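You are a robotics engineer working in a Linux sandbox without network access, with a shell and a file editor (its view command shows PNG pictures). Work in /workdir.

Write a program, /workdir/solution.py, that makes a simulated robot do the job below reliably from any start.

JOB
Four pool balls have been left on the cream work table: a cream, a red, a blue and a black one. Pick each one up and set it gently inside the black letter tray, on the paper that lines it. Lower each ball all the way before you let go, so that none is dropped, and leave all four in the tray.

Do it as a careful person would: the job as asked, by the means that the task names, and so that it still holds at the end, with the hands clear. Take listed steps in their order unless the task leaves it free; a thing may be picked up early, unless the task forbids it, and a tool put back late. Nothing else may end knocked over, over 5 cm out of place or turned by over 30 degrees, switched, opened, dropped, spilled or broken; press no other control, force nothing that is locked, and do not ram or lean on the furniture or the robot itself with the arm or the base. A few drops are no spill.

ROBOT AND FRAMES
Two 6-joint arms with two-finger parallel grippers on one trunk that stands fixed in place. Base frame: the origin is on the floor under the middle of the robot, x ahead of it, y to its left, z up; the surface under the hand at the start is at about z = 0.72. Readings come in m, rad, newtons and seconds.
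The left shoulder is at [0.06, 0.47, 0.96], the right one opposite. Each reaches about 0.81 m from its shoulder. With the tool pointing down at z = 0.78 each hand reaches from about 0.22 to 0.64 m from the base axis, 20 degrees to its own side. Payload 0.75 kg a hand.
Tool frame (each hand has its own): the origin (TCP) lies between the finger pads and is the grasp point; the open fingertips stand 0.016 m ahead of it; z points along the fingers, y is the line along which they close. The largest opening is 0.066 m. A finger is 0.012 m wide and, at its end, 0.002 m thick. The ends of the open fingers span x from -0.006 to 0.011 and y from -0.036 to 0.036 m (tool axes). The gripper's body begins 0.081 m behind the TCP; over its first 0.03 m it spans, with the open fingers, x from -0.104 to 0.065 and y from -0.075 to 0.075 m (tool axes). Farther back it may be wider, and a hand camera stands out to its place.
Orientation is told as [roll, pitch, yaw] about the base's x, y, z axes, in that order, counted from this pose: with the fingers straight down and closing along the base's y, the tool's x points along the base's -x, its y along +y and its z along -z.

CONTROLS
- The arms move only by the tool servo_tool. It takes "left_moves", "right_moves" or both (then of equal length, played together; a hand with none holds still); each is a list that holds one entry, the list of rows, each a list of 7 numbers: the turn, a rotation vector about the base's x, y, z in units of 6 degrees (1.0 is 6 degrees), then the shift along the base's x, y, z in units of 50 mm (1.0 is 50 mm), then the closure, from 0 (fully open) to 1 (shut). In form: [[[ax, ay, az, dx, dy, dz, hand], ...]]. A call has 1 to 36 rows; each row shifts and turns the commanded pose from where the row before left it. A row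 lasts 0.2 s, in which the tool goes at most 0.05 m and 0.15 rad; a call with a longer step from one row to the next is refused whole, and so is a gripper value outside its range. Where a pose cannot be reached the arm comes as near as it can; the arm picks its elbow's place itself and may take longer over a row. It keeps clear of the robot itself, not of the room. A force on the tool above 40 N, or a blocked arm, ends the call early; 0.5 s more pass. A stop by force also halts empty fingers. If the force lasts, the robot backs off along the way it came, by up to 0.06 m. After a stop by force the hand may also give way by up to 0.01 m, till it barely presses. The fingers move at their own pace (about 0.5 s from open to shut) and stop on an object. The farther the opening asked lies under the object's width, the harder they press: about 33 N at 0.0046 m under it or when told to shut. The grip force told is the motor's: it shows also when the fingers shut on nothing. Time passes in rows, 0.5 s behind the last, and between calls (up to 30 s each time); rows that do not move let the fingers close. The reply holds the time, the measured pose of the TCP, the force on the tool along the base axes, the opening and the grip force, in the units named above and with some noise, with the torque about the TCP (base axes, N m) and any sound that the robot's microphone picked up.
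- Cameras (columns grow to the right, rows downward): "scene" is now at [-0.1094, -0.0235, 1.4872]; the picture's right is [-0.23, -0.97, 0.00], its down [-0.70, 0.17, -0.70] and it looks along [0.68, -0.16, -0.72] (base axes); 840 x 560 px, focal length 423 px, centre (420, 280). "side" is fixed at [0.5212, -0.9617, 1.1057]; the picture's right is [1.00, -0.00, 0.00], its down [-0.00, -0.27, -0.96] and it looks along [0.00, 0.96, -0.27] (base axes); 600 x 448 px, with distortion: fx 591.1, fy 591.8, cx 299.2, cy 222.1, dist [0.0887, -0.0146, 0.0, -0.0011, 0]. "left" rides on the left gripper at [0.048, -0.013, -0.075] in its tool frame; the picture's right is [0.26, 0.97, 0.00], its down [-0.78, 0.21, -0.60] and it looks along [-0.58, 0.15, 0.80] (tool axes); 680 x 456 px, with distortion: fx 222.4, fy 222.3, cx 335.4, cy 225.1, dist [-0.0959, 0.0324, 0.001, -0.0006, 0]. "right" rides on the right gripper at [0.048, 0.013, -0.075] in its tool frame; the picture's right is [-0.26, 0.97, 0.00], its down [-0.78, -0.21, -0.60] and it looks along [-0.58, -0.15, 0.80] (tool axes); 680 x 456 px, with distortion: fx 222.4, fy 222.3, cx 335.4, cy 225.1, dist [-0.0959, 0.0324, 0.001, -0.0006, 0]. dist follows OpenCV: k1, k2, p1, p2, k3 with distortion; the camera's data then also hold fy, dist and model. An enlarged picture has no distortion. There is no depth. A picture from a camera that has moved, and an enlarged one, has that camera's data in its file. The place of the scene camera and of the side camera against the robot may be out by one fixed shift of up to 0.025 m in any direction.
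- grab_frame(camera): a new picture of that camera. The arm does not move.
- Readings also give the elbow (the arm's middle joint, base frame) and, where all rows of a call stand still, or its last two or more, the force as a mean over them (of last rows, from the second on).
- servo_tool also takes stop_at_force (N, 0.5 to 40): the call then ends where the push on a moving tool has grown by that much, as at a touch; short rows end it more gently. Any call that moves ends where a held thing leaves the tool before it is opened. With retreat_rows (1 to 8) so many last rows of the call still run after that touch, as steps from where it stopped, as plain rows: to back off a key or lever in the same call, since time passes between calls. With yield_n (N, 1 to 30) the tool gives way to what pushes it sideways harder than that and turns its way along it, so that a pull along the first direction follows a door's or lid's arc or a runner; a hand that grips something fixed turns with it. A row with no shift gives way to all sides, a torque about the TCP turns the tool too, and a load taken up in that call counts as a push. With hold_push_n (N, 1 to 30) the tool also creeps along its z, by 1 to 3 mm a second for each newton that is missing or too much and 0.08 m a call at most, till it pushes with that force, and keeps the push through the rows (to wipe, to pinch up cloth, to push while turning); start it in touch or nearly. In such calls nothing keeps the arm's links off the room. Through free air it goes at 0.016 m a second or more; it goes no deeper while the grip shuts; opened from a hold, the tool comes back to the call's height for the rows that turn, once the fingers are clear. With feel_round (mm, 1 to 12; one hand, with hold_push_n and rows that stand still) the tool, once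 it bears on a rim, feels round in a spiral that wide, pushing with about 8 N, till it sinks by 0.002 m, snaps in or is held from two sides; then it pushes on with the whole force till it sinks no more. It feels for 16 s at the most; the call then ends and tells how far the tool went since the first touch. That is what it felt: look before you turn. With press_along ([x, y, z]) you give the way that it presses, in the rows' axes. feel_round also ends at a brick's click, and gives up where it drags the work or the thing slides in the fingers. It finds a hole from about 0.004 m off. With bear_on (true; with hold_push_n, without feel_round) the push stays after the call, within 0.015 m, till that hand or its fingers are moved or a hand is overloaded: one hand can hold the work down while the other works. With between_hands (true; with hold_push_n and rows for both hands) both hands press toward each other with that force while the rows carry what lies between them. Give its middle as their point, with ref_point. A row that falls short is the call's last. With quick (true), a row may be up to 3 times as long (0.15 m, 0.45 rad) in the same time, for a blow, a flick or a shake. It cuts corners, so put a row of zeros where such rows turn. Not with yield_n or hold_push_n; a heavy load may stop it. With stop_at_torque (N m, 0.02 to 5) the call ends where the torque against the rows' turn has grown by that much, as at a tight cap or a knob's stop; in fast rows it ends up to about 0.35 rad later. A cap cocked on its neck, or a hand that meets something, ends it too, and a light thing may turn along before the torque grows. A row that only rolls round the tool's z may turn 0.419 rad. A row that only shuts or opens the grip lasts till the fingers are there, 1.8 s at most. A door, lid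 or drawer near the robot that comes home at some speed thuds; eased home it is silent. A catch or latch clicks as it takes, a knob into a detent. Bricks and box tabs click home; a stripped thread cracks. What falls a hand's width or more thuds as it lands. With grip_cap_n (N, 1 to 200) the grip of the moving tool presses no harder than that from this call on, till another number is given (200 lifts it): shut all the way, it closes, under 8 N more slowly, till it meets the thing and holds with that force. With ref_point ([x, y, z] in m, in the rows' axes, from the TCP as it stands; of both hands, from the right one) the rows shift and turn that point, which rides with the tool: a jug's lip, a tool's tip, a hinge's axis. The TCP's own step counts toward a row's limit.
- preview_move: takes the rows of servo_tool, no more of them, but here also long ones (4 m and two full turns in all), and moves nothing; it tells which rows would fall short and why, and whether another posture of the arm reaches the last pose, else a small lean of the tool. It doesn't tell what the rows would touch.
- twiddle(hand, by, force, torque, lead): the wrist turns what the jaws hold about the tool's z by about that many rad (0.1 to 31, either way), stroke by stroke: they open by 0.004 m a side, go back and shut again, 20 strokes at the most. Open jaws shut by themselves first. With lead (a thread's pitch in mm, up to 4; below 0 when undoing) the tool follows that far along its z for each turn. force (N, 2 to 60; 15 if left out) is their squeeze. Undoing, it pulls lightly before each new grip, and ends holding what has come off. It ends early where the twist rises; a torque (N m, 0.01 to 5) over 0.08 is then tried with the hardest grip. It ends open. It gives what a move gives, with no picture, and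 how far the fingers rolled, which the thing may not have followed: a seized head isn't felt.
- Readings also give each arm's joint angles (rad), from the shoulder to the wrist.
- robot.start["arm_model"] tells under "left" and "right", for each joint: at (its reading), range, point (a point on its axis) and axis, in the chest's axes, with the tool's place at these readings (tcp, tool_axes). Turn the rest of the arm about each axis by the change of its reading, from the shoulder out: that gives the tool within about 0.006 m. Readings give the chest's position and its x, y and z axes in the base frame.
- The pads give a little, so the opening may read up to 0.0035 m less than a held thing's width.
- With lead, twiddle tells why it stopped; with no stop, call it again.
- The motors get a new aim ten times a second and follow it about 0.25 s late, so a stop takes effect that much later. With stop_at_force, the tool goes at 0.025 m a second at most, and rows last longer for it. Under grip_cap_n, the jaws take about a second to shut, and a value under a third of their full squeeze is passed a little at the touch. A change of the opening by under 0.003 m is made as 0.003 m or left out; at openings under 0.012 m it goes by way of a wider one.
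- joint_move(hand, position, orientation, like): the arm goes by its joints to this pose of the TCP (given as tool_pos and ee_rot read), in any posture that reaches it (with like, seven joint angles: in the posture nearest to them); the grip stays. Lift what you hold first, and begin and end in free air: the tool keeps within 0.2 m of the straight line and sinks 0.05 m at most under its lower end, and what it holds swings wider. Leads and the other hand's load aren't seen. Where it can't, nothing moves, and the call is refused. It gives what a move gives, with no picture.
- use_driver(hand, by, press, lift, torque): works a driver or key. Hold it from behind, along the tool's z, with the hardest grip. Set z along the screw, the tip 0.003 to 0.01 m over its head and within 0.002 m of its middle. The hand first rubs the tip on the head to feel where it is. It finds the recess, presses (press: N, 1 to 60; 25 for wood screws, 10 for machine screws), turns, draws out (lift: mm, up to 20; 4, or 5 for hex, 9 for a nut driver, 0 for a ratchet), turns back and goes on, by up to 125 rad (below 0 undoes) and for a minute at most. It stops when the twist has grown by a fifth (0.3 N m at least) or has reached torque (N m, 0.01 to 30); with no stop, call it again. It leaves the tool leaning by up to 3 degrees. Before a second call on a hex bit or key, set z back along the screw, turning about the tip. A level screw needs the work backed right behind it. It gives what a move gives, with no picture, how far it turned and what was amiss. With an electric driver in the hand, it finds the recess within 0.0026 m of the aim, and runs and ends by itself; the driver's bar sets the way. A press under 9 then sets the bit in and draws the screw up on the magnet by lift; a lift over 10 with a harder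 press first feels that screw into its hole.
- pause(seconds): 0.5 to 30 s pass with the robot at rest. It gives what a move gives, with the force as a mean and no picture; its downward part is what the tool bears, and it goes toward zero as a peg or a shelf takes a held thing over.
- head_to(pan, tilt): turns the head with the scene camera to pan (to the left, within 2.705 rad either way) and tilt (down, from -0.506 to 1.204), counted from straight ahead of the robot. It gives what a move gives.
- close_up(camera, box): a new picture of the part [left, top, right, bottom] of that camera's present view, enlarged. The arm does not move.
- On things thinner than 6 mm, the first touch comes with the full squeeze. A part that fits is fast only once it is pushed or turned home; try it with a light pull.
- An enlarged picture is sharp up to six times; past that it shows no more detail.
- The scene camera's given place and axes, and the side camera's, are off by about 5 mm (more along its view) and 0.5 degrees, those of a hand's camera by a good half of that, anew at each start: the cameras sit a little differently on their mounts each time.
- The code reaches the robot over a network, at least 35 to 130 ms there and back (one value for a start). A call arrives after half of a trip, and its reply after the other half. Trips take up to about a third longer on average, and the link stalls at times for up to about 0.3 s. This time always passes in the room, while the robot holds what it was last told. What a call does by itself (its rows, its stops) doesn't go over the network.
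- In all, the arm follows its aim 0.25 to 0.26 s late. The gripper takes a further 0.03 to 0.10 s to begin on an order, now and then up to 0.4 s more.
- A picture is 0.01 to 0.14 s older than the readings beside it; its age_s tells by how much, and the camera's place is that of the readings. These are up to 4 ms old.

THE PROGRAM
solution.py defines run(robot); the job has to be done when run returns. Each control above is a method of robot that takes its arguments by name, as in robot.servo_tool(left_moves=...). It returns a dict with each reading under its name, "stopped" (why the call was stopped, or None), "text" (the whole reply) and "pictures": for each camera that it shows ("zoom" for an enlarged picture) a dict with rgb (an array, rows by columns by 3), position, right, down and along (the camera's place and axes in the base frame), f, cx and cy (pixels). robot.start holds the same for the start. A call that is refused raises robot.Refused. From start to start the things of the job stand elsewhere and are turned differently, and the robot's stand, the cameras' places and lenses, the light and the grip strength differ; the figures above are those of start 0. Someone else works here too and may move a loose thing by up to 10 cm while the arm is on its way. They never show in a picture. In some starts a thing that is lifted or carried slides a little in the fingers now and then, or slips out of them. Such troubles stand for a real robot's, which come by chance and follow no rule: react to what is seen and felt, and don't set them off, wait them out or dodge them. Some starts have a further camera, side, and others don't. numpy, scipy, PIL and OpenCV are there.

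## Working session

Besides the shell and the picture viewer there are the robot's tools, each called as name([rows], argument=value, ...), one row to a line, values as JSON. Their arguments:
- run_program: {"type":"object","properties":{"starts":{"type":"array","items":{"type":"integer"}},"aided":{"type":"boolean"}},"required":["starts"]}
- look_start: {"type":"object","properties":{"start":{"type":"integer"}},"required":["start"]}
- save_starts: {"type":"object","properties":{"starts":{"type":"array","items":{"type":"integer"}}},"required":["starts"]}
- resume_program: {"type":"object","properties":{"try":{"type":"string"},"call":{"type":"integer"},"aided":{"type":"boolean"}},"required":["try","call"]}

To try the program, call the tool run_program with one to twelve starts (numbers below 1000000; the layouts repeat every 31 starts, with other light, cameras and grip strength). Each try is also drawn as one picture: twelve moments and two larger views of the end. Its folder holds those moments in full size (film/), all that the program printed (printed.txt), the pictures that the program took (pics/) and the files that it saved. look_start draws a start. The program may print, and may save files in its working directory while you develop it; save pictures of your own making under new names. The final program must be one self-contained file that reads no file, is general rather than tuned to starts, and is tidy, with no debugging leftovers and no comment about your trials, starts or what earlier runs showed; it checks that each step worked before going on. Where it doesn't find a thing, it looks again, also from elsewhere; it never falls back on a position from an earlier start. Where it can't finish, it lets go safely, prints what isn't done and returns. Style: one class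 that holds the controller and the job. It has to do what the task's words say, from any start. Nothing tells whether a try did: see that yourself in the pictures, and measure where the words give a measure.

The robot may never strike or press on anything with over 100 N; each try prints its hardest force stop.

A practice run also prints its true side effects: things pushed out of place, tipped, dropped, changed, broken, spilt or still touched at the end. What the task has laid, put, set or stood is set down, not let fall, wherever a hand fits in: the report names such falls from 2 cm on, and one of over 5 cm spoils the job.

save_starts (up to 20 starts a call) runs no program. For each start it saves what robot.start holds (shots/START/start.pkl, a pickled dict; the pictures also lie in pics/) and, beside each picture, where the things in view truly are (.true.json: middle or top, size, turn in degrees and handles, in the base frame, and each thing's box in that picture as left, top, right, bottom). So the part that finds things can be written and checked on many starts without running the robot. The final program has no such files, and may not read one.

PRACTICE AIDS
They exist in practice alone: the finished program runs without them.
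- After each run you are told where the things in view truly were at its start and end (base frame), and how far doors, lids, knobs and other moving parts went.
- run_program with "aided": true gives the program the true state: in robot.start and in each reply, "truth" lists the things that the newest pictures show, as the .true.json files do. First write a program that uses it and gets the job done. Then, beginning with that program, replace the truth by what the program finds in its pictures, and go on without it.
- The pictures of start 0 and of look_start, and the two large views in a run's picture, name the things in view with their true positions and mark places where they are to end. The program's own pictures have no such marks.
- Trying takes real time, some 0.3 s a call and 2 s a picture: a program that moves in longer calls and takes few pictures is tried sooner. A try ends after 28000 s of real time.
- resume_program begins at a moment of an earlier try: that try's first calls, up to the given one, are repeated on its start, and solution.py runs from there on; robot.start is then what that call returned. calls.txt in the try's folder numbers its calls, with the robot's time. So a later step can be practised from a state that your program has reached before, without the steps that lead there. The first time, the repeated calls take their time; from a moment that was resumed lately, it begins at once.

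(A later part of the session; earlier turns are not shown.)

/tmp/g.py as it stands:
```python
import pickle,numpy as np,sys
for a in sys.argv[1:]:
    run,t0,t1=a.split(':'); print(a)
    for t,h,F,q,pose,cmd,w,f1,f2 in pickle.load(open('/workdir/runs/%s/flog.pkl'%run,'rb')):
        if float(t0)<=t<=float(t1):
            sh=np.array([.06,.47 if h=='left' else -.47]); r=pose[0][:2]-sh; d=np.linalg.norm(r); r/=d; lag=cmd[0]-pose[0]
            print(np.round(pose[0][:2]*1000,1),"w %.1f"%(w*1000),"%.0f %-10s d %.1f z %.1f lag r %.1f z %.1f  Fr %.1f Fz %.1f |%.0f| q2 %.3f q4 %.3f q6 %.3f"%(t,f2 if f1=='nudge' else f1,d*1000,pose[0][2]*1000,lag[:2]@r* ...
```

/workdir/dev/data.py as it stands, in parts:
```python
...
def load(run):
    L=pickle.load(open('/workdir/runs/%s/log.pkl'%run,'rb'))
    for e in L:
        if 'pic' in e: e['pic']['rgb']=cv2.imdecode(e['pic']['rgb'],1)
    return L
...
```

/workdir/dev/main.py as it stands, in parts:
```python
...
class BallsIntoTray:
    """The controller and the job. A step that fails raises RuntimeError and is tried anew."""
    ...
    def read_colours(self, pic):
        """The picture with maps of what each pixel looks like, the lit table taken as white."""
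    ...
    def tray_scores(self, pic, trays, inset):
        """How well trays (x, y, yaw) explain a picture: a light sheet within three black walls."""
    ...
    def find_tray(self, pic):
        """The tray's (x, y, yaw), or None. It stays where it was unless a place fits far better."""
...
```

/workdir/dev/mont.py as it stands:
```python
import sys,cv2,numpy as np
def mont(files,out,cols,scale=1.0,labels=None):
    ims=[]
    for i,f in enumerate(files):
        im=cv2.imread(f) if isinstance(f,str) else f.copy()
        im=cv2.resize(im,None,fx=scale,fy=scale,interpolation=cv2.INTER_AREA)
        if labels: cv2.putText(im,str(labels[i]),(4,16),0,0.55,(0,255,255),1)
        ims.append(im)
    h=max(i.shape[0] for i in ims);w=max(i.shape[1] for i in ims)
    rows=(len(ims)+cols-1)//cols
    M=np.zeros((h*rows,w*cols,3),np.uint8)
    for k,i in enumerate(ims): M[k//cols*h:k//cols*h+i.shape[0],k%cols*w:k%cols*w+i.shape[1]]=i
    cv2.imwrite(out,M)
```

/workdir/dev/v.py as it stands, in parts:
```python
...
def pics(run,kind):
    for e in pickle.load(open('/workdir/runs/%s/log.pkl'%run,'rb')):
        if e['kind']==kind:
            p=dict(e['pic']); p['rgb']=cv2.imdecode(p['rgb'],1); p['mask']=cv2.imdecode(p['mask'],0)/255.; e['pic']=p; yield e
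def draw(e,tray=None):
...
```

run_program(starts=[9,10,11,12,13,16,19,31,34,35,36,46])

```text
start 9: the program ran to its end; ended at 275 s after 274 calls; force stops 0; side effects: none; picture: runs/007_start9/film.png
truly, at the start (base frame, m): cue ball middle [0.493, 0.253, 0.749], turned 74.0 degrees; letter tray middle [0.47, 0.039, 0.752], turned 78.0 degrees; pool ball middle [0.61, 0.247, 0.749], turned -82.0 degrees; pool ball middle [0.388, -0.296, 0.749], turned 131.0 degrees; pool ball middle [0.604, -0.342, 0.749], turned 111.0 degrees; loose sheet middle [0.47, 0.039, 0.724], its own corners [[0.584, -0.095, 0.724], [0.629, 0.116, 0.724], [0.356, 0.173, 0.724], [0.311, -0.038, 0.724]], 100% lying open
truly, at the end (base frame, m): cue ball middle [0.493, 0.067, 0.753], turned 56.0 degrees; letter tray middle [0.47, 0.039, 0.752], turned 78.0 degrees; pool ball middle [0.39, 0.1, 0.753], turned -110.0 degrees; pool ball middle [0.468, -0.032, 0.753], turned 178.0 degrees; pool ball middle [0.363, -0.01, 0.753], turned 177.0 degrees
truly, parts that move: ring lever turns from 0 (shut) to 40 (open) degrees: -0 at the start, -0 to -0 on the way, -0 at the end; binder front cover turns from 97 (shut) to 0 (open) degrees: 0 at the start, 0 to 0 on the way, 0 at the end; binder ring half turns from 0 (shut) to 20 (open) degrees: -0 at the start, -0 to -0 on the way, -0 at the end; binder ring half turns from 0 (shut) to 20 (open) degrees: -0 at the start, -0 to -0 on the way, -0 at the end; binder ring half turns from 0 (shut) to 20 (open) degrees: -0 at the start, -0 to -0 on the way, -0 at the end
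All four balls lie on the paper.

start 10: the program ran to its end; ended at 313 s after 293 calls; force stops 0; side effects: none; picture: runs/007_start10/film.png
truly, at the start (base frame, m): cue ball middle [0.402, 0.343, 0.749], turned 131.0 degrees; letter tray middle [0.43, 0.052, 0.752], turned 88.0 degrees; pool ball middle [0.456, 0.255, 0.749], turned -180.0 degrees; pool ball middle [0.397, -0.206, 0.749], turned 38.0 degrees; pool ball middle [0.566, -0.252, 0.749], turned -54.0 degrees; loose sheet middle [0.43, 0.052, 0.724], its own corners [[0.566, -0.06, 0.724], [0.572, 0.156, 0.724], [0.294, 0.164, 0.724], [0.288, -0.052, 0.724]], 100% lying open
truly, at the end (base frame, m): cue ball middle [0.455, 0.096, 0.753], turned 104.0 degrees; letter tray middle [0.43, 0.052, 0.752], turned 88.0 degrees; pool ball middle [0.342, 0.104, 0.753], turned 175.0 degrees; pool ball middle [0.444, -0.014, 0.753], turned 89.0 degrees; pool ball middle [0.345, -0.009, 0.753], turned 2.0 degrees
truly, parts that move: binder back cover turns from 97 (shut) to 0 (open) degrees: 0 at the start, 0 to 0 on the way, 0 at the end; ring lever turns from 0 (shut) to 40 (open) degrees: -0 at the start, -0 to -0 on the way, -0 at the end; binder ring half turns from 0 (shut) to 20 (open) degrees: -0 at the start, -0 to -0 on the way, -0 at the end; binder ring half turns from 0 (shut) to 20 (open) degrees: -0 at the start, -0 to -0 on the way, -0 at the end; binder front cover turns from 97 (shut) to 0 (open) degrees: 0 at the start, 0 to 0 on the way, 0 at the end
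All four balls lie on the paper.

start 11: the program ran to its end; ended at 300 s after 294 calls; force stops 0; side effects: none; picture: runs/007_start11/film.png
truly, at the start (base frame, m): cue ball middle [0.425, 0.204, 0.749], turned 156.0 degrees; letter tray middle [0.503, -0.002, 0.752], turned -83.0 degrees; pool ball middle [0.534, 0.224, 0.749], turned 59.0 degrees; pool ball middle [0.495, -0.257, 0.749], turned -103.0 degrees; pool ball middle [0.547, -0.387, 0.749], turned -77.0 degrees; loose sheet middle [0.503, -0.002, 0.724], its own corners [[0.351, 0.087, 0.724], [0.379, -0.127, 0.724], [0.655, -0.091, 0.724], [0.627, 0.123, 0.724]], 100% lying open
truly, at the end (base frame, m): cue ball middle [0.507, 0.059, 0.753], turned 108.0 degrees; letter tray middle [0.503, -0.002, 0.752], turned -83.0 degrees; pool ball middle [0.401, 0.046, 0.753], turned 4.0 degrees; pool ball middle [0.522, -0.035, 0.753], turned -83.0 degrees; pool ball middle [0.419, -0.051, 0.753], turned -37.0 degrees
truly, parts that move: binder back cover turns from 97 (shut) to 0 (open) degrees: 0 at the start, 0 to 0 on the way, 0 at the end; ring lever turns from 0 (shut) to 40 (open) degrees: -0 at the start, -0 to -0 on the way, -0 at the end; binder front cover turns from 97 (shut) to 0 (open) degrees: 0 at the start, 0 to 0 on the way, 0 at the end; binder ring half turns from 0 (shut) to 20 (open) degrees: -0 at the start, -0 to -0 on the way, -0 at the end; binder ring half turns from 0 (shut) to 20 (open) degrees: -0 at the start, -0 to -0 on the way, -0 at the end; binder ring half turns from 0 (shut) to 20 (open) degrees: -0 at the start, -0 to -0 on the way, -0 at the end
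All four balls lie on the paper.

start 12: the program ran to its end; ended at 299 s after 292 calls; force stops 0; side effects: none; picture: runs/007_start12/film.png
truly, at the start (base frame, m): cue ball middle [0.3, 0.251, 0.749], turned 107.0 degrees; letter tray middle [0.497, -0.019, 0.752], turned -126.0 degrees; pool ball middle [0.452, 0.281, 0.749], turned 121.0 degrees; pool ball middle [0.382, -0.277, 0.749], turned -146.0 degrees; pool ball middle [0.508, -0.279, 0.749], turned 132.0 degrees; loose sheet middle [0.497, -0.019, 0.724], its own corners [[0.447, 0.15, 0.724], [0.321, -0.025, 0.724], [0.547, -0.188, 0.724], [0.673, -0.013, 0.724]], 100% lying open
truly, at the end (base frame, m): cue ball middle [0.519, 0.002, 0.753], turned 97.0 degrees; letter tray middle [0.497, -0.019, 0.752], turned -126.0 degrees; pool ball middle [0.45, 0.071, 0.753], turned 111.0 degrees; pool ball middle [0.521, -0.109, 0.753], turned -128.0 degrees; pool ball middle [0.409, -0.031, 0.753], turned 161.0 degrees
truly, parts that move: ring lever turns from 0 (shut) to 40 (open) degrees: -0 at the start, -0 to -0 on the way, -0 at the end; binder back cover turns from 97 (shut) to 0 (open) degrees: 0 at the start, 0 to 0 on the way, 0 at the end; binder ring half turns from 0 (shut) to 20 (open) degrees: -0 at the start, -0 to -0 on the way, -0 at the end; binder ring half turns from 0 (shut) to 20 (open) degrees: -0 at the start, -0 to -0 on the way, -0 at the end; binder ring half turns from 0 (shut) to 20 (open) degrees: -0 at the start, -0 to -0 on the way, -0 at the end; binder front cover turns from 97 (shut) to 0 (open) degrees: 0 at the start, 0 to 0 on the way, 0 at the end
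All four balls lie on the paper.

start 13: the program ran to its end; ended at 301 s after 291 calls; force stops 0; side effects: none; picture: runs/007_start13/film.png
truly, at the start (base frame, m): cue ball middle [0.409, 0.238, 0.749], turned 153.0 degrees; letter tray middle [0.479, -0.017, 0.752], turned 99.0 degrees; pool ball middle [0.499, 0.192, 0.749], turned -116.0 degrees; pool ball middle [0.406, -0.276, 0.749], turned 28.0 degrees; pool ball middle [0.498, -0.339, 0.749], turned 85.0 degrees; loose sheet middle [0.479, -0.017, 0.724], its own corners [[0.634, -0.101, 0.724], [0.599, 0.112, 0.724], [0.324, 0.067, 0.724], [0.359, -0.146, 0.724]], 100% lying open
truly, at the end (base frame, m): cue ball middle [0.482, 0.059, 0.753], turned 112.0 degrees; letter tray middle [0.479, -0.017, 0.752], turned 99.0 degrees; pool ball middle [0.381, 0.042, 0.753], turned -127.0 degrees; pool ball middle [0.5, -0.061, 0.753], turned 2.0 degrees; pool ball middle [0.4, -0.077, 0.753], turned 119.0 degrees
truly, parts that move: ring lever turns from 0 (shut) to 40 (open) degrees: -0 at the start, -0 to -0 on the way, -0 at the end
All four balls lie on the paper.

start 16: the program ran to its end; ended at 365 s after 346 calls; force stops 0; side effects: none; picture: runs/007_start16/film.png
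truly, at the start (base frame, m): cue ball middle [0.307, 0.289, 0.749], turned 20.0 degrees; letter tray middle [0.446, 0.034, 0.752], turned 62.0 degrees; pool ball middle [0.542, 0.364, 0.749], turned 155.0 degrees; pool ball middle [0.496, -0.211, 0.749], turned -98.0 degrees; pool ball middle [0.675, -0.215, 0.749], turned 173.0 degrees; loose sheet middle [0.446, 0.034, 0.724], its own corners [[0.519, -0.127, 0.724], [0.62, 0.065, 0.724], [0.373, 0.194, 0.724], [0.272, 0.003, 0.724]], 100% lying open
truly, at the end (base frame, m): cue ball middle [0.475, 0.054, 0.753], turned 10.0 degrees; letter tray middle [0.446, 0.034, 0.752], turned 62.0 degrees; pool ball middle [0.387, 0.119, 0.753], turned 130.0 degrees; pool ball middle [0.469, -0.046, 0.753], turned -72.0 degrees; pool ball middle [0.676, -0.216, 0.749], turned 170.0 degrees
truly, parts that move: ring lever turns from 0 (shut) to 40 (open) degrees: -0 at the start, -0 to -0 on the way, -0 at the end; binder ring half turns from 0 (shut) to 20 (open) degrees: -0 at the start, -0 to -0 on the way, -0 at the end; binder ring half turns from 0 (shut) to 20 (open) degrees: -0 at the start, -0 to -0 on the way, -0 at the end; binder front cover turns from 97 (shut) to 0 (open) degrees: 0 at the start, 0 to 0 on the way, 0 at the end; binder back cover turns from 97 (shut) to 0 (open) degrees: 0 at the start, 0 to 0 on the way, 0 at the end
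A step failed: the black ball is no longer where it was.
A step failed: the black ball is no longer where it was.
A step failed: the black ball is no longer where it was.
A step failed: the black ball is no longer where it was.
A step failed: the black ball is no longer where it was.
Not set down on the paper: black.

start 19: the program ran to its end; ended at 295 s after 291 calls; force stops 0; side effects: none; picture: runs/007_start19/film.png
truly, at the start (base frame, m): cue ball middle [0.432, 0.306, 0.749], turned -112.0 degrees; letter tray middle [0.502, 0.008, 0.752], turned 103.0 degrees; pool ball middle [0.569, 0.357, 0.749], turned 68.0 degrees; pool ball middle [0.376, -0.25, 0.749], turned 160.0 degrees; pool ball middle [0.559, -0.264, 0.749], turned 88.0 degrees; loose sheet middle [0.502, 0.008, 0.724], its own corners [[0.662, -0.067, 0.724], [0.615, 0.144, 0.724], [0.342, 0.083, 0.724], [0.389, -0.128, 0.724]], 100% lying open
truly, at the end (base frame, m): cue ball middle [0.507, 0.067, 0.753], turned -161.0 degrees; letter tray middle [0.502, 0.008, 0.752], turned 103.0 degrees; pool ball middle [0.407, 0.051, 0.753], turned 10.0 degrees; pool ball middle [0.503, -0.021, 0.753], turned 169.0 degrees; pool ball middle [0.419, -0.051, 0.753], turned 124.0 degrees
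truly, parts that move: ring lever turns from 0 (shut) to 40 (open) degrees: -0 at the start, -0 to -0 on the way, -0 at the end; binder back cover turns from 97 (shut) to 0 (open) degrees: 0 at the start, 0 to 0 on the way, 0 at the end; binder ring half turns from 0 (shut) to 20 (open) degrees: -0 at the start, -0 to -0 on the way, -0 at the end; binder front cover turns from 97 (shut) to 0 (open) degrees: 0 at the start, 0 to 0 on the way, 0 at the end; binder ring half turns from 0 (shut) to 20 (open) degrees: -0 at the start, -0 to -0 on the way, -0 at the end
All four balls lie on the paper.

start 31: the program ran to its end; ended at 294 s after 289 calls; force stops 0; side effects: none; picture: runs/007_start31/film.png
truly, at the start (base frame, m): cue ball middle [0.398, 0.187, 0.749], turned 40.0 degrees; letter tray middle [0.561, -0.071, 0.752], turned 114.0 degrees; pool ball middle [0.533, 0.178, 0.749], turned -88.0 degrees; pool ball middle [0.417, -0.314, 0.749], turned 84.0 degrees; pool ball middle [0.572, -0.388, 0.749], turned 147.0 degrees; loose sheet middle [0.561, -0.071, 0.724], its own corners [[0.732, -0.113, 0.724], [0.645, 0.084, 0.724], [0.39, -0.029, 0.724], [0.477, -0.226, 0.724]], 100% lying open
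truly, at the end (base frame, m): cue ball middle [0.539, -0.018, 0.753], turned 15.0 degrees; letter tray middle [0.561, -0.071, 0.752], turned 114.0 degrees; pool ball middle [0.457, -0.057, 0.753], turned -122.0 degrees; pool ball middle [0.579, -0.118, 0.753], turned 78.0 degrees; pool ball middle [0.497, -0.152, 0.753], turned 165.0 degrees
truly, parts that move: ring lever turns from 0 (shut) to 40 (open) degrees: -0 at the start, -0 to -0 on the way, -0 at the end; binder back cover turns from 97 (shut) to 0 (open) degrees: 0 at the start, 0 to 0 on the way, 0 at the end; binder ring half turns from 0 (shut) to 20 (open) degrees: -0 at the start, -0 to -0 on the way, -0 at the end; binder ring half turns from 0 (shut) to 20 (open) degrees: -0 at the start, -0 to -0 on the way, -0 at the end; binder ring half turns from 0 (shut) to 20 (open) degrees: -0 at the start, -0 to -0 on the way, -0 at the end; binder front cover turns from 97 (shut) to 0 (open) degrees: 0 at the start, 0 to 0 on the way, 0 at the end
All four balls lie on the paper.

start 34: the program ran to its end; ended at 569 s after 575 calls; force stops 0; side effects: none; picture: runs/007_start34/film.png
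truly, at the start (base frame, m): cue ball middle [0.527, 0.213, 0.749], turned 88.0 degrees; letter tray middle [0.595, -0.066, 0.752], turned 75.0 degrees; pool ball middle [0.707, 0.185, 0.749], turned 145.0 degrees; pool ball middle [0.594, -0.294, 0.749], turned 162.0 degrees; pool ball middle [0.712, -0.342, 0.749], turned -168.0 degrees; loose sheet middle [0.595, -0.066, 0.724], its own corners [[0.702, -0.207, 0.724], [0.758, 0.002, 0.724], [0.488, 0.075, 0.724], [0.432, -0.134, 0.724]], 100% lying open
truly, at the end (base frame, m): cue ball middle [0.522, 0.215, 0.749], turned 88.0 degrees; letter tray middle [0.59, -0.057, 0.752], turned 77.0 degrees; pool ball middle [0.573, -0.041, 0.753], turned 133.0 degrees; pool ball middle [0.612, -0.088, 0.753], turned 177.0 degrees; pool ball middle [0.494, -0.112, 0.753], turned -93.0 degrees
truly, parts that move: binder back cover turns from 97 (shut) to 0 (open) degrees: 0 at the start, 0 to 0 on the way, 0 at the end; binder ring half turns from 0 (shut) to 20 (open) degrees: -0 at the start, -0 to -0 on the way, -0 at the end; binder ring half turns from 0 (shut) to 20 (open) degrees: -0 at the start, -0 to -0 on the way, -0 at the end; binder ring half turns from 0 (shut) to 20 (open) degrees: -0 at the start, -0 to -0 on the way, -0 at the end; binder front cover turns from 97 (shut) to 0 (open) degrees: 0 at the start, 0 to 0 on the way, 0 at the end; ring lever turns from 0 (shut) to 40 (open) degrees: -0 at the start, -0 to -0 on the way, -0 at the end
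A step failed: the hand met something above the paper.
A step failed: the hand met something above the paper.
A step failed: the hand met something above the paper.
A step failed: the hand met something above the paper.
A step failed: the cream ball was not set down in the tray.
A step failed: the tray has moved.
A step failed: the left arm fell short of its aim.
A step failed: the tray has moved.
A step failed: the hand met something above the paper.
A step failed: the hand met something above the paper.
A step failed: the hand met something above the paper.
A step failed: the cream ball was not set down in the tray.
A step failed: the left arm fell short of its aim.
A step failed: the left arm fell short of its aim.
A step failed: the left arm fell short of its aim.
A step failed: the left arm fell short of its aim.
Not set down on the paper: cream, red.

start 35: the program ran to its end; ended at 313 s after 303 calls; force stops 0; side effects: none; picture: runs/007_start35/film.png
truly, at the start (base frame, m): cue ball middle [0.409, 0.146, 0.749], turned -162.0 degrees; letter tray middle [0.541, -0.073, 0.752], turned 102.0 degrees; pool ball middle [0.656, 0.143, 0.749], turned 159.0 degrees; pool ball middle [0.336, -0.388, 0.749], turned 73.0 degrees; pool ball middle [0.494, -0.438, 0.749], turned -177.0 degrees; loose sheet middle [0.541, -0.073, 0.724], its own corners [[0.7, -0.15, 0.724], [0.655, 0.061, 0.724], [0.382, 0.004, 0.724], [0.427, -0.207, 0.724]], 100% lying open
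truly, at the end (base frame, m): cue ball middle [0.491, -0.085, 0.753], turned -169.0 degrees; letter tray middle [0.541, -0.073, 0.752], turned 102.0 degrees; pool ball middle [0.424, -0.044, 0.753], turned 104.0 degrees; pool ball middle [0.57, -0.096, 0.753], turned 99.0 degrees; pool ball middle [0.477, -0.151, 0.753], turned -83.0 degrees
truly, parts that move: ring lever turns from 0 (shut) to 40 (open) degrees: -0 at the start, -0 to -0 on the way, -0 at the end; binder back cover turns from 97 (shut) to 0 (open) degrees: 0 at the start, 0 to 0 on the way, 0 at the end; binder ring half turns from 0 (shut) to 20 (open) degrees: -0 at the start, -0 to -0 on the way, -0 at the end; binder ring half turns from 0 (shut) to 20 (open) degrees: -0 at the start, -0 to -0 on the way, -0 at the end; binder front cover turns from 97 (shut) to 0 (open) degrees: 0 at the start, 0 to 0 on the way, 0 at the end; binder ring half turns from 0 (shut) to 20 (open) degrees: -0 at the start, -0 to -0 on the way, -0 at the end
All four balls lie on the paper.

start 36: the program ran to its end; ended at 303 s after 294 calls; force stops 0; side effects: none; picture: runs/007_start36/film.png
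truly, at the start (base frame, m): cue ball middle [0.359, 0.162, 0.749], turned 68.0 degrees; letter tray middle [0.537, -0.05, 0.752], turned -88.0 degrees; pool ball middle [0.575, 0.164, 0.749], turned -100.0 degrees; pool ball middle [0.468, -0.321, 0.749], turned 3.0 degrees; pool ball middle [0.571, -0.442, 0.749], turned -154.0 degrees; loose sheet middle [0.537, -0.05, 0.724], its own corners [[0.394, 0.053, 0.724], [0.401, -0.163, 0.724], [0.68, -0.153, 0.724], [0.673, 0.062, 0.724]], 100% lying open
truly, at the end (base frame, m): cue ball middle [0.541, -0.043, 0.753], turned 63.0 degrees; letter tray middle [0.537, -0.05, 0.752], turned -88.0 degrees; pool ball middle [0.444, -0.008, 0.753], turned -151.0 degrees; pool ball middle [0.507, -0.125, 0.753], turned 72.0 degrees; pool ball middle [0.44, -0.1, 0.753], turned -152.0 degrees
truly, parts that move: binder back cover turns from 97 (shut) to 0 (open) degrees: 0 at the start, 0 to 0 on the way, 0 at the end; binder ring half turns from 0 (shut) to 20 (open) degrees: -0 at the start, -0 to -0 on the way, -0 at the end; ring lever turns from 0 (shut) to 40 (open) degrees: -0 at the start, -0 to -0 on the way, -0 at the end; binder front cover turns from 97 (shut) to 0 (open) degrees: 0 at the start, 0 to 0 on the way, 0 at the end; binder ring half turns from 0 (shut) to 20 (open) degrees: -0 at the start, -0 to -0 on the way, -0 at the end; binder ring half turns from 0 (shut) to 20 (open) degrees: -0 at the start, -0 to -0 on the way, -0 at the end
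All four balls lie on the paper.

start 46: the program ran to its end; ended at 305 s after 286 calls; force stops 0; side effects: none; picture: runs/007_start46/film.png
truly, at the start (base frame, m): cue ball middle [0.446, 0.141, 0.749], turned 102.0 degrees; letter tray middle [0.536, -0.045, 0.752], turned 87.0 degrees; pool ball middle [0.687, 0.16, 0.749], turned 44.0 degrees; pool ball middle [0.38, -0.236, 0.749], turned 91.0 degrees; pool ball middle [0.482, -0.419, 0.749], turned 155.0 degrees; loose sheet middle [0.536, -0.045, 0.724], its own corners [[0.67, -0.16, 0.724], [0.681, 0.055, 0.724], [0.402, 0.07, 0.724], [0.391, -0.146, 0.724]], 100% lying open
truly, at the end (base frame, m): cue ball middle [0.521, -0.013, 0.753], turned 127.0 degrees; letter tray middle [0.536, -0.045, 0.752], turned 87.0 degrees; pool ball middle [0.436, 0.002, 0.753], turned 69.0 degrees; pool ball middle [0.437, -0.091, 0.753], turned 147.0 degrees; pool ball middle [0.565, -0.083, 0.753], turned -129.0 degrees
truly, parts that move: ring lever turns from 0 (shut) to 40 (open) degrees: -0 at the start, -0 to -0 on the way, -0 at the end; binder back cover turns from 97 (shut) to 0 (open) degrees: 0 at the start, 0 to 0 on the way, 0 at the end; binder ring half turns from 0 (shut) to 20 (open) degrees: -0 at the start, -0 to -0 on the way, -0 at the end; binder ring half turns from 0 (shut) to 20 (open) degrees: -0 at the start, -0 to -0 on the way, -0 at the end; binder ring half turns from 0 (shut) to 20 (open) degrees: -0 at the start, -0 to -0 on the way, -0 at the end
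All four balls lie on the paper.
```

```bash
cd /workdir; python3 dev/dist.py 007; grep -A12 "PICK black" runs/007_start16/notes.txt | head -26 | cut -c1-150; echo; sed -E 's/\[(cream|red|blue|black) \[([^]]*)\] ([0-9.]+)\]/\1(\2)/g' runs/007_start34/notes.txt | grep -v creep | head -40 | cut -c1-260
```

```text
007_start10
007_start11 | 114s blue slid [-2.5  0.2 -1.2]
007_start12 | 44s cream slid [-0.3 -0.4 -6.3]
007_start13 | 129s red moved 11 | 151s red moved 11
007_start16
007_start19 | 184s red slid [-2.2  0.3 -8.9]
007_start31 | 39s blue slid [-1.6  0.5 -5.7] | 184s black slid [ 1.4  0.4 -2.8] | 253s red slid [-1.2  0.1 -7.7]
007_start34 | 45s cream slid [  3.5   0.1 -10. ] | 110s cream slid [-0.2 -0.2 -4.6] | 234s held black NONE | 272s tray moved 23 | 364s cream slid [  2.1  -0.  -12.6] | 386s tray moved 22 | 526s cream moved 623
007_start35 | 60s black moved 401 | 83s black moved 401
007_start36 | 113s black moved 444 | 113s blue slid [-1.3 -0.7 -6.2] | 156s black moved 445
007_start46 | 154s black moved 23 | 266s tray moved 13
007_start9
218 PICK black right [22.4 35.0] 1.55
223 survey [449.0 36.8 152.3] 0.88  [cream [477.9 55.2] 0.94] [red [390.1 120.7] 0.89] [blue [474.1 -44.7] 0.93] [black [677.5 -215.4] 0.57]
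223   sight black [-9.3 0.14 152.8] at [680.3 -215.5 750.1] 0.66 lag [4.0 5.7 -1.50]
226   sight black [1.25 -0.95 68.0] at [680.5 -215.4 749.4] 0.63 lag [3.8 4.4 0.23]
228   sight black [1.39 -0.01 38.3] at [679.8 -215.2 749.4] 0.60 lag [4.1 3.9 0.65]
229   sight black [1.44 -0.44 18.7] at [679.5 -215.3 749.4] 0.50 lag [4.0 3.6 0.69]
230   sight black NONE
230 FAILED move_ball the black ball is no longer where it was
241   creep 0,0,-0 0,-0,-0 1,0,-1 7,-1,-6 2,1,-2 -2,1,3 -6,1,8 -8,-0,13 -10,-0,17 -8,0,18 -12,1,23 -16,-1,27
247 survey [449.0 36.8 152.3] 0.88  [cream [478.0 55.2] 0.93] [red [390.0 120.7] 0.88] [blue [473.8 -44.7] 0.93] [black [677.4 -215.4] 0.67]
247 PICK black right [22.4 35.0] 1.54
252 survey [449.0 36.8 152.3] 0.88  [cream [478.0 55.2] 0.94] [red [390.3 120.7] 0.91] [blue [473.7 -44.7] 0.92] [black [677.5 -215.4] 0.60]
252   sight black [-3.4 -2.3 157.3] at [681.3 -215.9 749.6] 0.68 lag [2.2 3.5 -7.4]
255   sight black [0.22 0.77 69.1] at [680.1 -215.4 749.3] 0.64 lag [3.9 4.2 -6.5]
257   sight black [1.92 1.29 38.0] at [679.8 -215.1 749.3] 0.60 lag [2.6 4.5 -6.2]
258   sight black [0.50 0.84 17.5] at [679.5 -215.2 749.4] 0.47 lag [2.2 5.2 -4.9]
260   sight black NONE
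260 FAILED move_ball the black ball is no longer where it was
271   creep 0,0,-0 2,1,-2 2,1,-1 0,-1,-0 0,-0,0 2,1,-1 1,0,0 -1,-0,3 -4,-0,7 -10,-0,14 -12,2,19 -10,0,20 -12,-1,23 -17,-0,28
277 survey [449.0 36.8 152.3] 0.88  [cream [477.9 55.2] 0.94] [red [389.9 120.8] 0.89] [blue [473.9 -44.7] 0.93] [black [677.4 -215.4] 0.67]
277 PICK black right [22.4 35.0] 1.54
282 survey [449.0 36.8 152.3] 0.88  [cream [477.9 55.3] 0.94] [red [390.1 120.8] 0.89] [blue [473.8 -44.7] 0.93] [black [677.5 -215.4] 0.62]
282   sight black [-5.0 0.69 158.1] at [681.1 -215.6 749.6] 0.66 lag [2.4 5.7 -7.7]
286   sight black [1.70 -0.17 67.8] at [680.2 -215.3 749.3] 0.63 lag [2.4 4.9 -6.7]
287   sight black [2.4 0.62 38.7] at [679.8 -215.2 749.5] 0.63 lag [1.59 5.1 -7.2]
288   sight black [0.43 0.11 18.3] at [679.8 -215.1 749.3] 0.50 lag [1.71 5.1 -6.2]

9 survey [641.0 -75.0 -14.2] 0.80  cream(558.1 214.6) red(746.8 186.1) blue(636.8 -321.1) black(762.1 -371.3)
9 PICK cream left [-27.2 5.0] 0.61
14 survey [641.0 -75.0 -14.2] 0.80  cream(557.1 213.9) red(747.0 186.5) blue(636.9 -321.1) black(762.1 -371.5)
14   sight cream [17.8 -12.9 126.5] at [531.6 212.2 745.9] 0.92 lag [3.9 -3.8 -3.1]
14   realign [-25.5 -1.72 -0.00]
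16 survey [615.5 -76.7 -14.2] 0.80  cream(531.7 212.3) red(721.6 185.1) blue(611.2 -322.8) black(736.7 -373.1)
16   sight cream [-4.1 1.57 126.4] at [531.6 213.3 746.4] 0.96 lag [2.9 -3.6 -2.9]
16   realign [-0.10 0.98 -0.00]
19   sight cream [2.0 -0.45 74.0] at [530.9 211.9 745.0] 0.91 lag [2.6 -2.1 -6.5]
21   sight cream [1.48 -1.80 39.4] at [529.8 210.7 744.7] 0.70 lag [2.5 -2.4 -6.5]
21   sight cream [0.35 -0.57 37.8] at [530.4 210.9 744.5] 0.75 lag [1.97 -3.5 -5.1]
23   sight cream [0.73 -0.30 19.1] at [529.9 210.4 745.5] 0.73 lag [2.6 -3.4 -6.3]
24   sight cream [-0.23 -0.08 -2.5] at [529.8 210.5 745.2] 0.66 lag [3.8 -4.1 -4.5]
24   realign [-1.78 -2.7 -3.4]
26   grip 52.6 23.7
26   sight cream [-0.47 1.84 -3.1] at [530.8 211.8 745.4] 0.58 lag [3.9 -3.8 -4.1]
39 survey [613.6 -78.5 -14.2] 0.80  red(720.0 183.5) blue(609.7 -324.6) black(734.8 -374.9)
39 SPOT cream [602.9 1.59 753.6] [-40.8 55.0] room 0.66
45 survey [613.6 -78.5 -14.2] 0.75  red? blue(609.5 -324.6) black(735.1 -374.8)
45   sight cream [3.0 1.94 -13.1] at [590.9 17.1 854.0] 0.43 lag [4.1 -5.8 6.3]
56   down 35.1/7.8 31.7/11.0 31.4/10.9 31.4/11.5 31.3/12.6 31.2/14.6 31.3/15.5 31.6/15.2 31.7/15.6 31.4/16.2 xy [615.0 -15.7]
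56 FAILED place the hand met something above the paper
58 survey [613.6 -78.5 -14.2] 0.74  red? blue(609.5 -324.6) black(734.9 -374.9)
58 SPOT cream [602.9 1.59 753.6] [-40.8 55.0] room 0.66
61 survey [613.6 -78.5 -14.2] 0.74  red? blue(609.7 -324.6) black(735.1 -374.8)
61   sight cream [2.9 2.2 -13.5] at [587.3 15.5 840.5] 0.45 lag [7.8 -4.0 20.6]
72   down 48.9/6.5 31.3/10.6 31.1/10.5 31.1/9.8 31.1/13.4 31.2/14.3 31.2/13.9 31.6/14.8 31.8/14.8 31.7/15.5 xy [616.2 -13.9]
72 FAILED place the hand met something above the paper
74 survey [613.6 -78.5 -14.2] 0.77  red? blue(609.5 -324.6) black(735.1 -374.9)
74 SPOT cream [602.9 1.59 753.6] [-40.8 55.0] room 0.66
77 survey [613.6 -78.5 -14.2] 0.78  red? blue(609.6 -324.5) black(735.2 -374.8)
77   sight cream [1.56 2.5 -12.3] at [589.6 14.8 840.3] 0.43 lag [7.1 -4.2 21.1]
88   down 47.7/6.8 31.0/10.5 31.1/10.0 31.1/10.2 31.3/12.3 31.2/12.2 31.3/14.7 31.2/13.5 31.4/16.0 31.6/16.5 xy [615.1 -13.1]
88 FAILED place the hand met something above the paper
90 survey [613.6 -78.5 -14.2] 0.81  red? blue(609.5 -324.6) black(734.6 -374.8)
90 SPOT cream [602.9 1.59 753.6] [-40.8 55.0] room 0.66
93 survey [613.6 -78.5 -14.2] 0.82  red? blue(609.6 -324.5) black(735.0 -374.8)
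93   sight cream [3.4 2.2 -13.2] at [587.4 15.3 840.6] 0.44 lag [7.7 -3.8 19.9]
104   down 50.0/6.2 30.8/9.5 30.8/9.5 30.9/11.3 31.1/12.7 31.3/12.6 31.5/13.4 31.4/13.6 31.2/14.8 31.4/15.1 xy [617.2 -12.2]
104 FAILED place the hand met something above the paper
```

View /workdir/runs/007_start34/film.png

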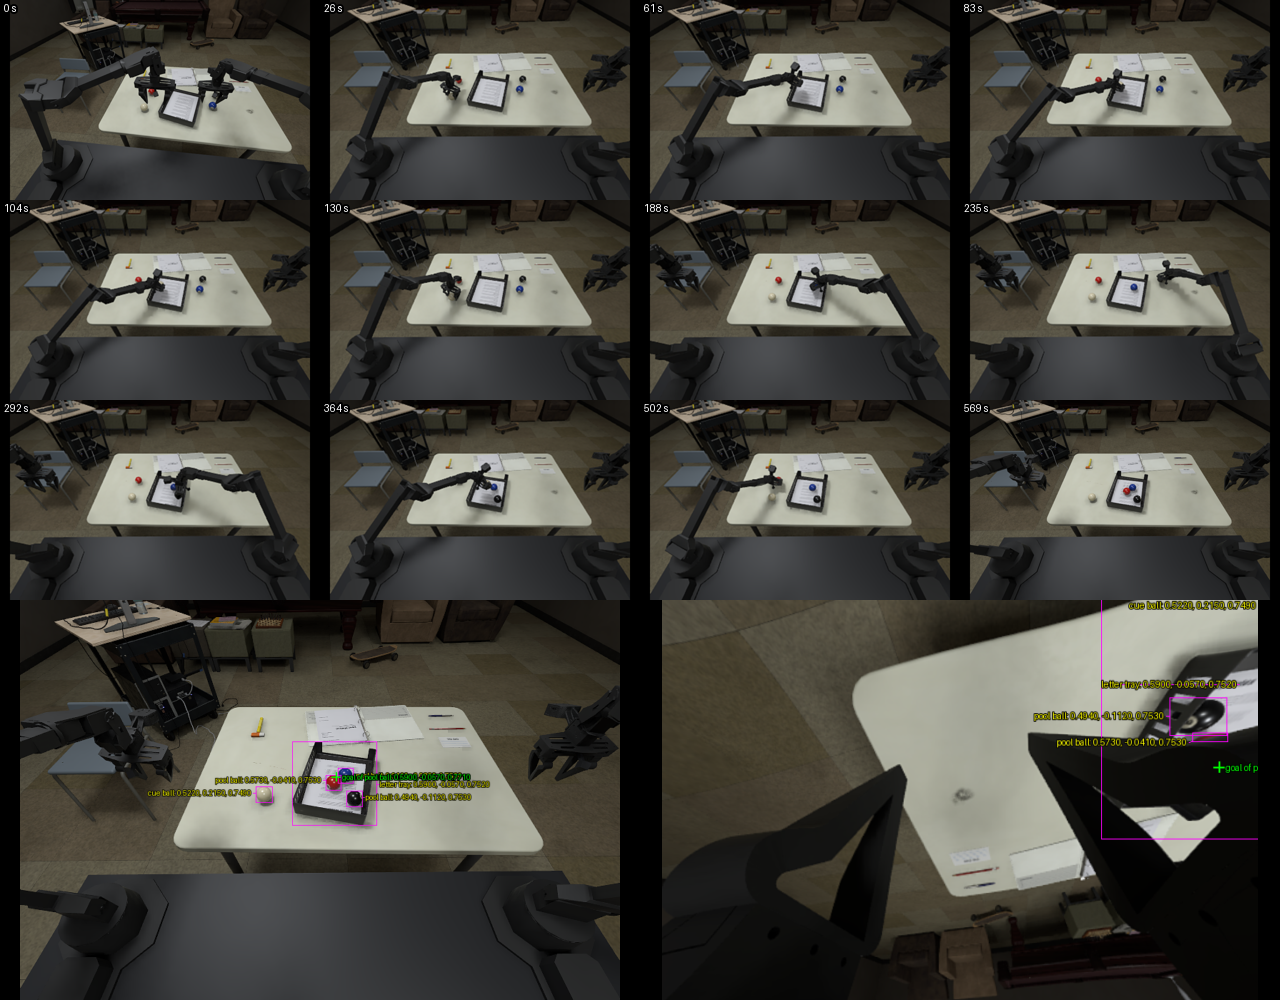

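```bash
cd /workdir; sed -E 's/\[(cream|red|blue|black) \[([^]]*)\] ([0-9.]+)\]/\1(\2)/g' runs/007_start34/notes.txt | grep -v -E "creep|sight|realign" | awk '$1>330' | cut -c1-230 | head -40; python3 /tmp/g.py 007_start34:355:570 | grep -E "travel" | cut -c1-130; cat > /tmp/l.py <<'E'
import sys,pickle,numpy as np
sys.path.insert(0,'/workdir/dev')
import main as M
from v import pics,draw,mont
class R: pass
r=R(); r.start=pickle.load(open('/workdir/shots/0/start.pkl','rb')); j=M.BallsIntoTray(r)
e=next(pics('007_start34','survey')); p=j.read_colours(e['pic']); p['open']=np.float32(p['mask']); print(p['position'],p['f'])
import json,glob
f=sorted(glob.glob('/workdir/runs/007_start34/pics/*zoom*.json'))[0]; p0=np.array(json.load(open(f))['position']); print(p0)
ims=[draw(e)]
for lift in np.arange(-.04,.041,.01):
    q=dict(p,position=p0+[0,0,lift]); t=j.find_tray(q); print('%.3f'%lift,np.round(t*[1000,1000,57.3]),j.tray_scores(q,t[None],.006),j.tray_scores(q,t[None],.002))
    if abs(lift)<1e-6 or abs(lift+.02)<1e-6: ims.append(draw(dict(pic=q),t))
mont(ims,'/tmp/m.png',3,1)
E
python3 /tmp/l.py
```

```text
332 survey [593.0 -67.0 167.2] 0.67  cream(528.0 212.7) red(719.6 182.5) blue(630.9 -116.7) black(500.6 -136.1)
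332 PICK cream left [-28.8 0.00] 0.57
336 survey [593.0 -67.0 167.2] 0.67  cream(527.2 212.1) red(720.0 183.7) blue(630.9 -116.8) black(500.7 -136.1)
346   grip 54.1 23.9
358 survey [593.2 -67.5 167.2] 0.67  red? blue(631.3 -117.1) black(501.2 -136.5)
358 SPOT cream [549.4 -57.5 753.6] [-57.2 47.5] room 17.8
364 survey [593.2 -67.5 167.2] 0.62  red? blue(631.1 -118.0) black(500.8 -136.6)
372   TEXT [left hand out of reach, approached as far as the arm can: row 1 (row 1: joint 2 at its end (1 is at the shoulder); short by 0.003 m and 0.0 rad)]
376   TEXT [left hand out of reach, approached as far as the arm can: row 1 (row 1: joint 2 at its end (1 is at the shoulder); short by 0.004 m and 0.0 rad)]
379   TEXT [left hand out of reach, approached as far as the arm can: row 1 (row 1: joint 2 at its end (1 is at the shoulder); short by 0.003 m and 0.0 rad)]
382   TEXT [left hand out of reach, approached as far as the arm can: row 1 (row 1: joint 2 at its end (1 is at the shoulder); short by 0.003 m and 0.0 rad)]
385   TEXT [left hand out of reach, approached as far as the arm can: row 1 (row 1: joint 2 at its end (1 is at the shoulder); short by 0.004 m and 0.0 rad)]
386   down 30.9/6.0 22.1/6.6 20.5/6.6 18.8/6.2 18.9/6.6 17.2/5.2 15.0/1.5 14.7/0.7 14.0/2.8 12.6/2.1 10.7/2.5 8.3/0.9 7.8/0.2 2.8/-0.4 1.3/-1.0 0.3/-0.1 -0.2/-0.4 -2.0/-0.5 -2.2/0.6 -2.2/-2.4 -2.2/-4.2 -2.2/-1.9 -2.1/-1.0 -2.1/-0.
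386 survey [609.0 -83.0 -13.2] 0.68  red(720.7 182.1) blue(630.3 -117.1) black(501.0 -136.6)
386 FAILED place the tray has moved
401 survey [609.0 -83.0 -13.2] 0.71  red? blue(631.0 -118.0) black(501.1 -136.6)
401 SPOT cream [596.9 -3.1 753.6] [-51.4 55.0] room 0.72
404 survey [609.0 -83.0 -13.2] 0.73  red? blue(631.1 -117.2) black(501.3 -136.6)
414   down 50.6/9.7 29.7/10.3 29.5/14.0 29.6/11.3 29.7/15.0 29.6/15.1 29.4/16.4 29.3/14.1 29.6/17.6 29.6/17.8 xy [608.5 -16.6]
414 FAILED place the hand met something above the paper
417 survey [609.0 -83.0 -13.2] 0.70  red? blue(629.4 -112.5) black(500.5 -135.0)
417 SPOT cream [596.9 -3.1 753.6] [-51.4 55.0] room 0.72
419 survey [609.0 -83.0 -13.2] 0.73  red? blue(629.4 -112.5) black(500.5 -135.0)
430   down 47.7/9.2 30.0/11.1 29.9/12.8 29.8/13.7 29.9/12.6 29.9/10.0 29.9/14.8 29.8/14.8 29.6/17.3 29.6/18.6 xy [609.2 -16.8]
430 FAILED place the hand met something above the paper
432 survey [609.0 -83.0 -13.2] 0.66  red? blue(627.8 -109.4) black(500.2 -134.1)
432 SPOT cream [596.9 -3.1 753.6] [-51.4 55.0] room 0.72
434 survey [609.0 -83.0 -13.2] 0.68  red? blue(627.9 -109.4) black(500.2 -134.0)
445   down 49.2/9.2 29.7/11.8 29.4/11.5 29.3/14.4 29.3/13.7 29.3/15.1 29.3/15.1 29.4/16.8 29.4/18.3 29.5/17.4 xy [608.6 -17.8]
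445 FAILED place the hand met something above the paper
467   down 50.7/4.7 13.7/1.5 11.4/2.3 10.9/4.4 8.6/3.9 5.7/4.4 4.4/3.7 2.2/4.3 1.2/4.0 -1.2/4.5 -2.6/4.4 -5.2/3.9 -6.8/4.3 -9.2/5.7 -9.2/7.1 -9.2/10.4 xy [527.1 209.5]
471 FAILED move_ball the cream ball was not set down in the tray
488 survey [606.0 -75.0 -10.7] 0.75  cream(525.6 212.5) red(719.8 182.1) blue(626.7 -105.5) black(498.9 -132.3)
488 PICK red left [-23.6 55.0] 3.3
493 survey [606.0 -75.0 -10.7] 0.75  cream(524.8 212.2) red(719.8 182.0) blue(626.7 -105.5) black(498.9 -132.4)
502   TEXT [left hand out of reach, approached as far as the arm can: row 2 (row 2: the arm can't take that pose from this posture; short by 0.004 m and 0.0 rad)]
504   TEXT [left hand out of reach, approached as far as the arm can: row 2 (row 2: the arm can't take that pose from this posture; short by 0.005 m and 0.0 rad)]
507   grip 53.0 23.9
520 survey [593.0 -80.6 -10.7] 0.75  cream(512.1 206.4) blue(613.7 -111.2) black(486.0 -137.9)
520 SPOT red [569.1 -45.6 753.6] [-35.4 55.0] room 5.0
[528.2 210.9] w 52.6 358 travel     d 535.1 z 830.3 lag r 2.8 z 24.7  Fr 18.0 Fz -9.2 |20| q2 0.757 q4 1.176 q6 1.182
[549.2 -54.9] w 50.7 364 travel     d 717.5 z 846.9 lag r 2.0 z 8.1  Fr -26.3 Fz 3.0 |27| q2 1.019 q4 0.831 q6 0.515
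[553.3 -63. ] w 50.7 367 travel     d 726.2 z 781.6 lag r 3.8 z 8.7  Fr -26.5 Fz 6.0 |27| q2 1.189 q4 0.717 q6 0.464
[540.  -56.8] w 50.7 401 travel     d 712.7 z 834.3 lag r 13.3 z 20.7  Fr 25.7 Fz -13.2 |29| q2 0.991 q4 0.965 q6 0.358
[585.2   5.6] w 50.7 404 travel     d 701.1 z 834.8 lag r 14.6 z 20.2  Fr 23.2 Fz -13.1 |27| q2 0.939 q4 1.096 q6 0.278
[594.4  -2.5] w 50.7 407 travel     d 713.3 z 801.3 lag r 13.2 z -10.0  Fr -13.9 Fz 9.7 |17| q2 1.045 q4 1.023 q6 0.229
[596.8  -7.9] w 50.7 417 travel     d 718.7 z 826.2 lag r 14.5 z 28.8  Fr 22.0 Fz -13.8 |26| q2 1.023 q4 0.958 q6 0.305
[585.   5.] w 50.7 419 travel     d 701.3 z 831.2 lag r 14.3 z 23.8  Fr 23.4 Fz -13.0 |27| q2 0.946 q4 1.094 q6 0.272
[593.9  -2.8] w 50.7 422 travel     d 713.2 z 798.4 lag r 13.8 z -6.5  Fr -14.1 Fz 9.2 |17| q2 1.051 q4 1.023 q6 0.223
[596.4  -7.3] w 50.7 432 travel     d 718.0 z 826.0 lag r 15.9 z 29.0  Fr 16.4 Fz -13.2 |21| q2 1.023 q4 0.956 q6 0.316
[584.    5.2] w 50.7 434 travel     d 700.4 z 833.1 lag r 15.2 z 21.9  Fr 23.3 Fz -12.5 |27| q2 0.939 q4 1.100 q6 0.278
[594.1  -3.3] w 50.7 437 travel     d 713.6 z 799.9 lag r 13.5 z -8.3  Fr -14.3 Fz 9.2 |17| q2 1.049 q4 1.019 q6 0.230
[596.6  -8.3] w 50.7 448 travel     d 718.8 z 826.5 lag r 15.3 z 28.5  Fr 24.0 Fz -14.0 |28| q2 1.023 q4 0.956 q6 0.307
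[515.6 219.6] w 50.7 452 travel     d 519.9 z 846.0 lag r 14.2 z 9.0  Fr 8.6 Fz -9.6 |13| q2 0.716 q4 1.199 q6 1.248
[522.6 216.7] w 50.7 455 travel     d 527.4 z 796.4 lag r 10.1 z -17.1  Fr 0.7 Fz 4.7 |5| q2 0.787 q4 1.246 q6 1.087
[519.1 216.8] w 65.7 484 travel     d 524.3 z 863.7 lag r 12.7 z 6.3  Fr 10.2 Fz -7.4 |13| q2 0.693 q4 1.178 q6 1.267
[336.3 545.1] w 65.7 488 travel     d 286.3 z 1012.5 lag r 2.2 z -12.5  Fr 9.7 Fz -2.3 |10| q2 -0.225 q4 1.976 q6 1.391
[551.3 260.7] w 65.7 493 travel     d 534.0 z 885.1 lag r 12.5 z -15.1  Fr -12.4 Fz 5.6 |14| q2 0.374 q4 2.018 q6 -0.218
[699.8 188.4] w 53.0 520 travel     d 699.0 z 840.8 lag r 13.2 z 14.2  Fr 21.3 Fz -13.8 |31| q2 0.902 q4 1.169 q6 -0.112
[564.1 -31.7] w 53.0 526 travel     d 711.2 z 870.7 lag r 13.3 z -15.7  Fr -20.6 Fz 4.1 |21| q2 0.902 q4 1.066 q6 -0.272
[563.8 -32.2] w 53.0 529 travel     d 711.4 z 815.2 lag r 14.9 z -15.3  Fr -14.8 Fz 9.1 |18| q2 1.007 q4 1.054 q6 -0.220
[562.9 -40.1] w 65.9 563 travel     d 716.3 z 862.6 lag r 13.7 z 7.4  Fr 20.8 Fz -11.0 |24| q2 0.935 q4 1.037 q6 -0.269
[409.1 359.2] w 65.9 566 travel     d 366.3 z 980.3 lag r -120.6 z 19.7  Fr 14.6 Fz -0.8 |15| q2 -0.138 q4 2.035 q6 -0.918
[393.8 396.5] w 65.9 568 travel     d 341.8 z 984.8 lag r -83.4 z 15.2  Fr 12.4 Fz -2.2 |13| q2 -0.185 q4 2.054 q6 -1.014
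[379.8 433. ] w 65.9 569 travel     d 321.9 z 989.2 lag r -51.8 z 10.8  Fr 12.8 Fz -1.3 |13| q2 -0.218 q4 2.065 q6 -1.096
[377.3 435.8] w 65.9 569 travel     d 319.1 z 988.7 lag r -48.3 z 11.3  Fr 10.3 Fz -2.8 |11| q2 -0.220 q4 2.065 q6 -1.110
[-1.11400000e-01  1.00000000e-04  1.49875857e+00] 525.0
[-1.1140e-01  1.0000e-04  1.4807e+00]
-0.040 [574. -76. 165.] [0.8905147] [0.7180076]
-0.030 [584. -75. 165.] [0.8983382] [0.86421806]
-0.020 [594. -75. 165.] [0.9375076] [0.8813384]
-0.010 [606. -77. 165.] [0.94881666] [0.80617845]
0.000 [624. -77. -15.] [0.84987533] [0.66294944]
0.010 [631. -84. -15.] [0.821522] [0.7259419]
0.020 [643. -75. -14.] [0.7996107] [0.767695]
0.030 [648. -89. -15.] [0.7916829] [0.70569503]
0.040 [655. -91. -15.] [0.7398219] [0.6572534]
```

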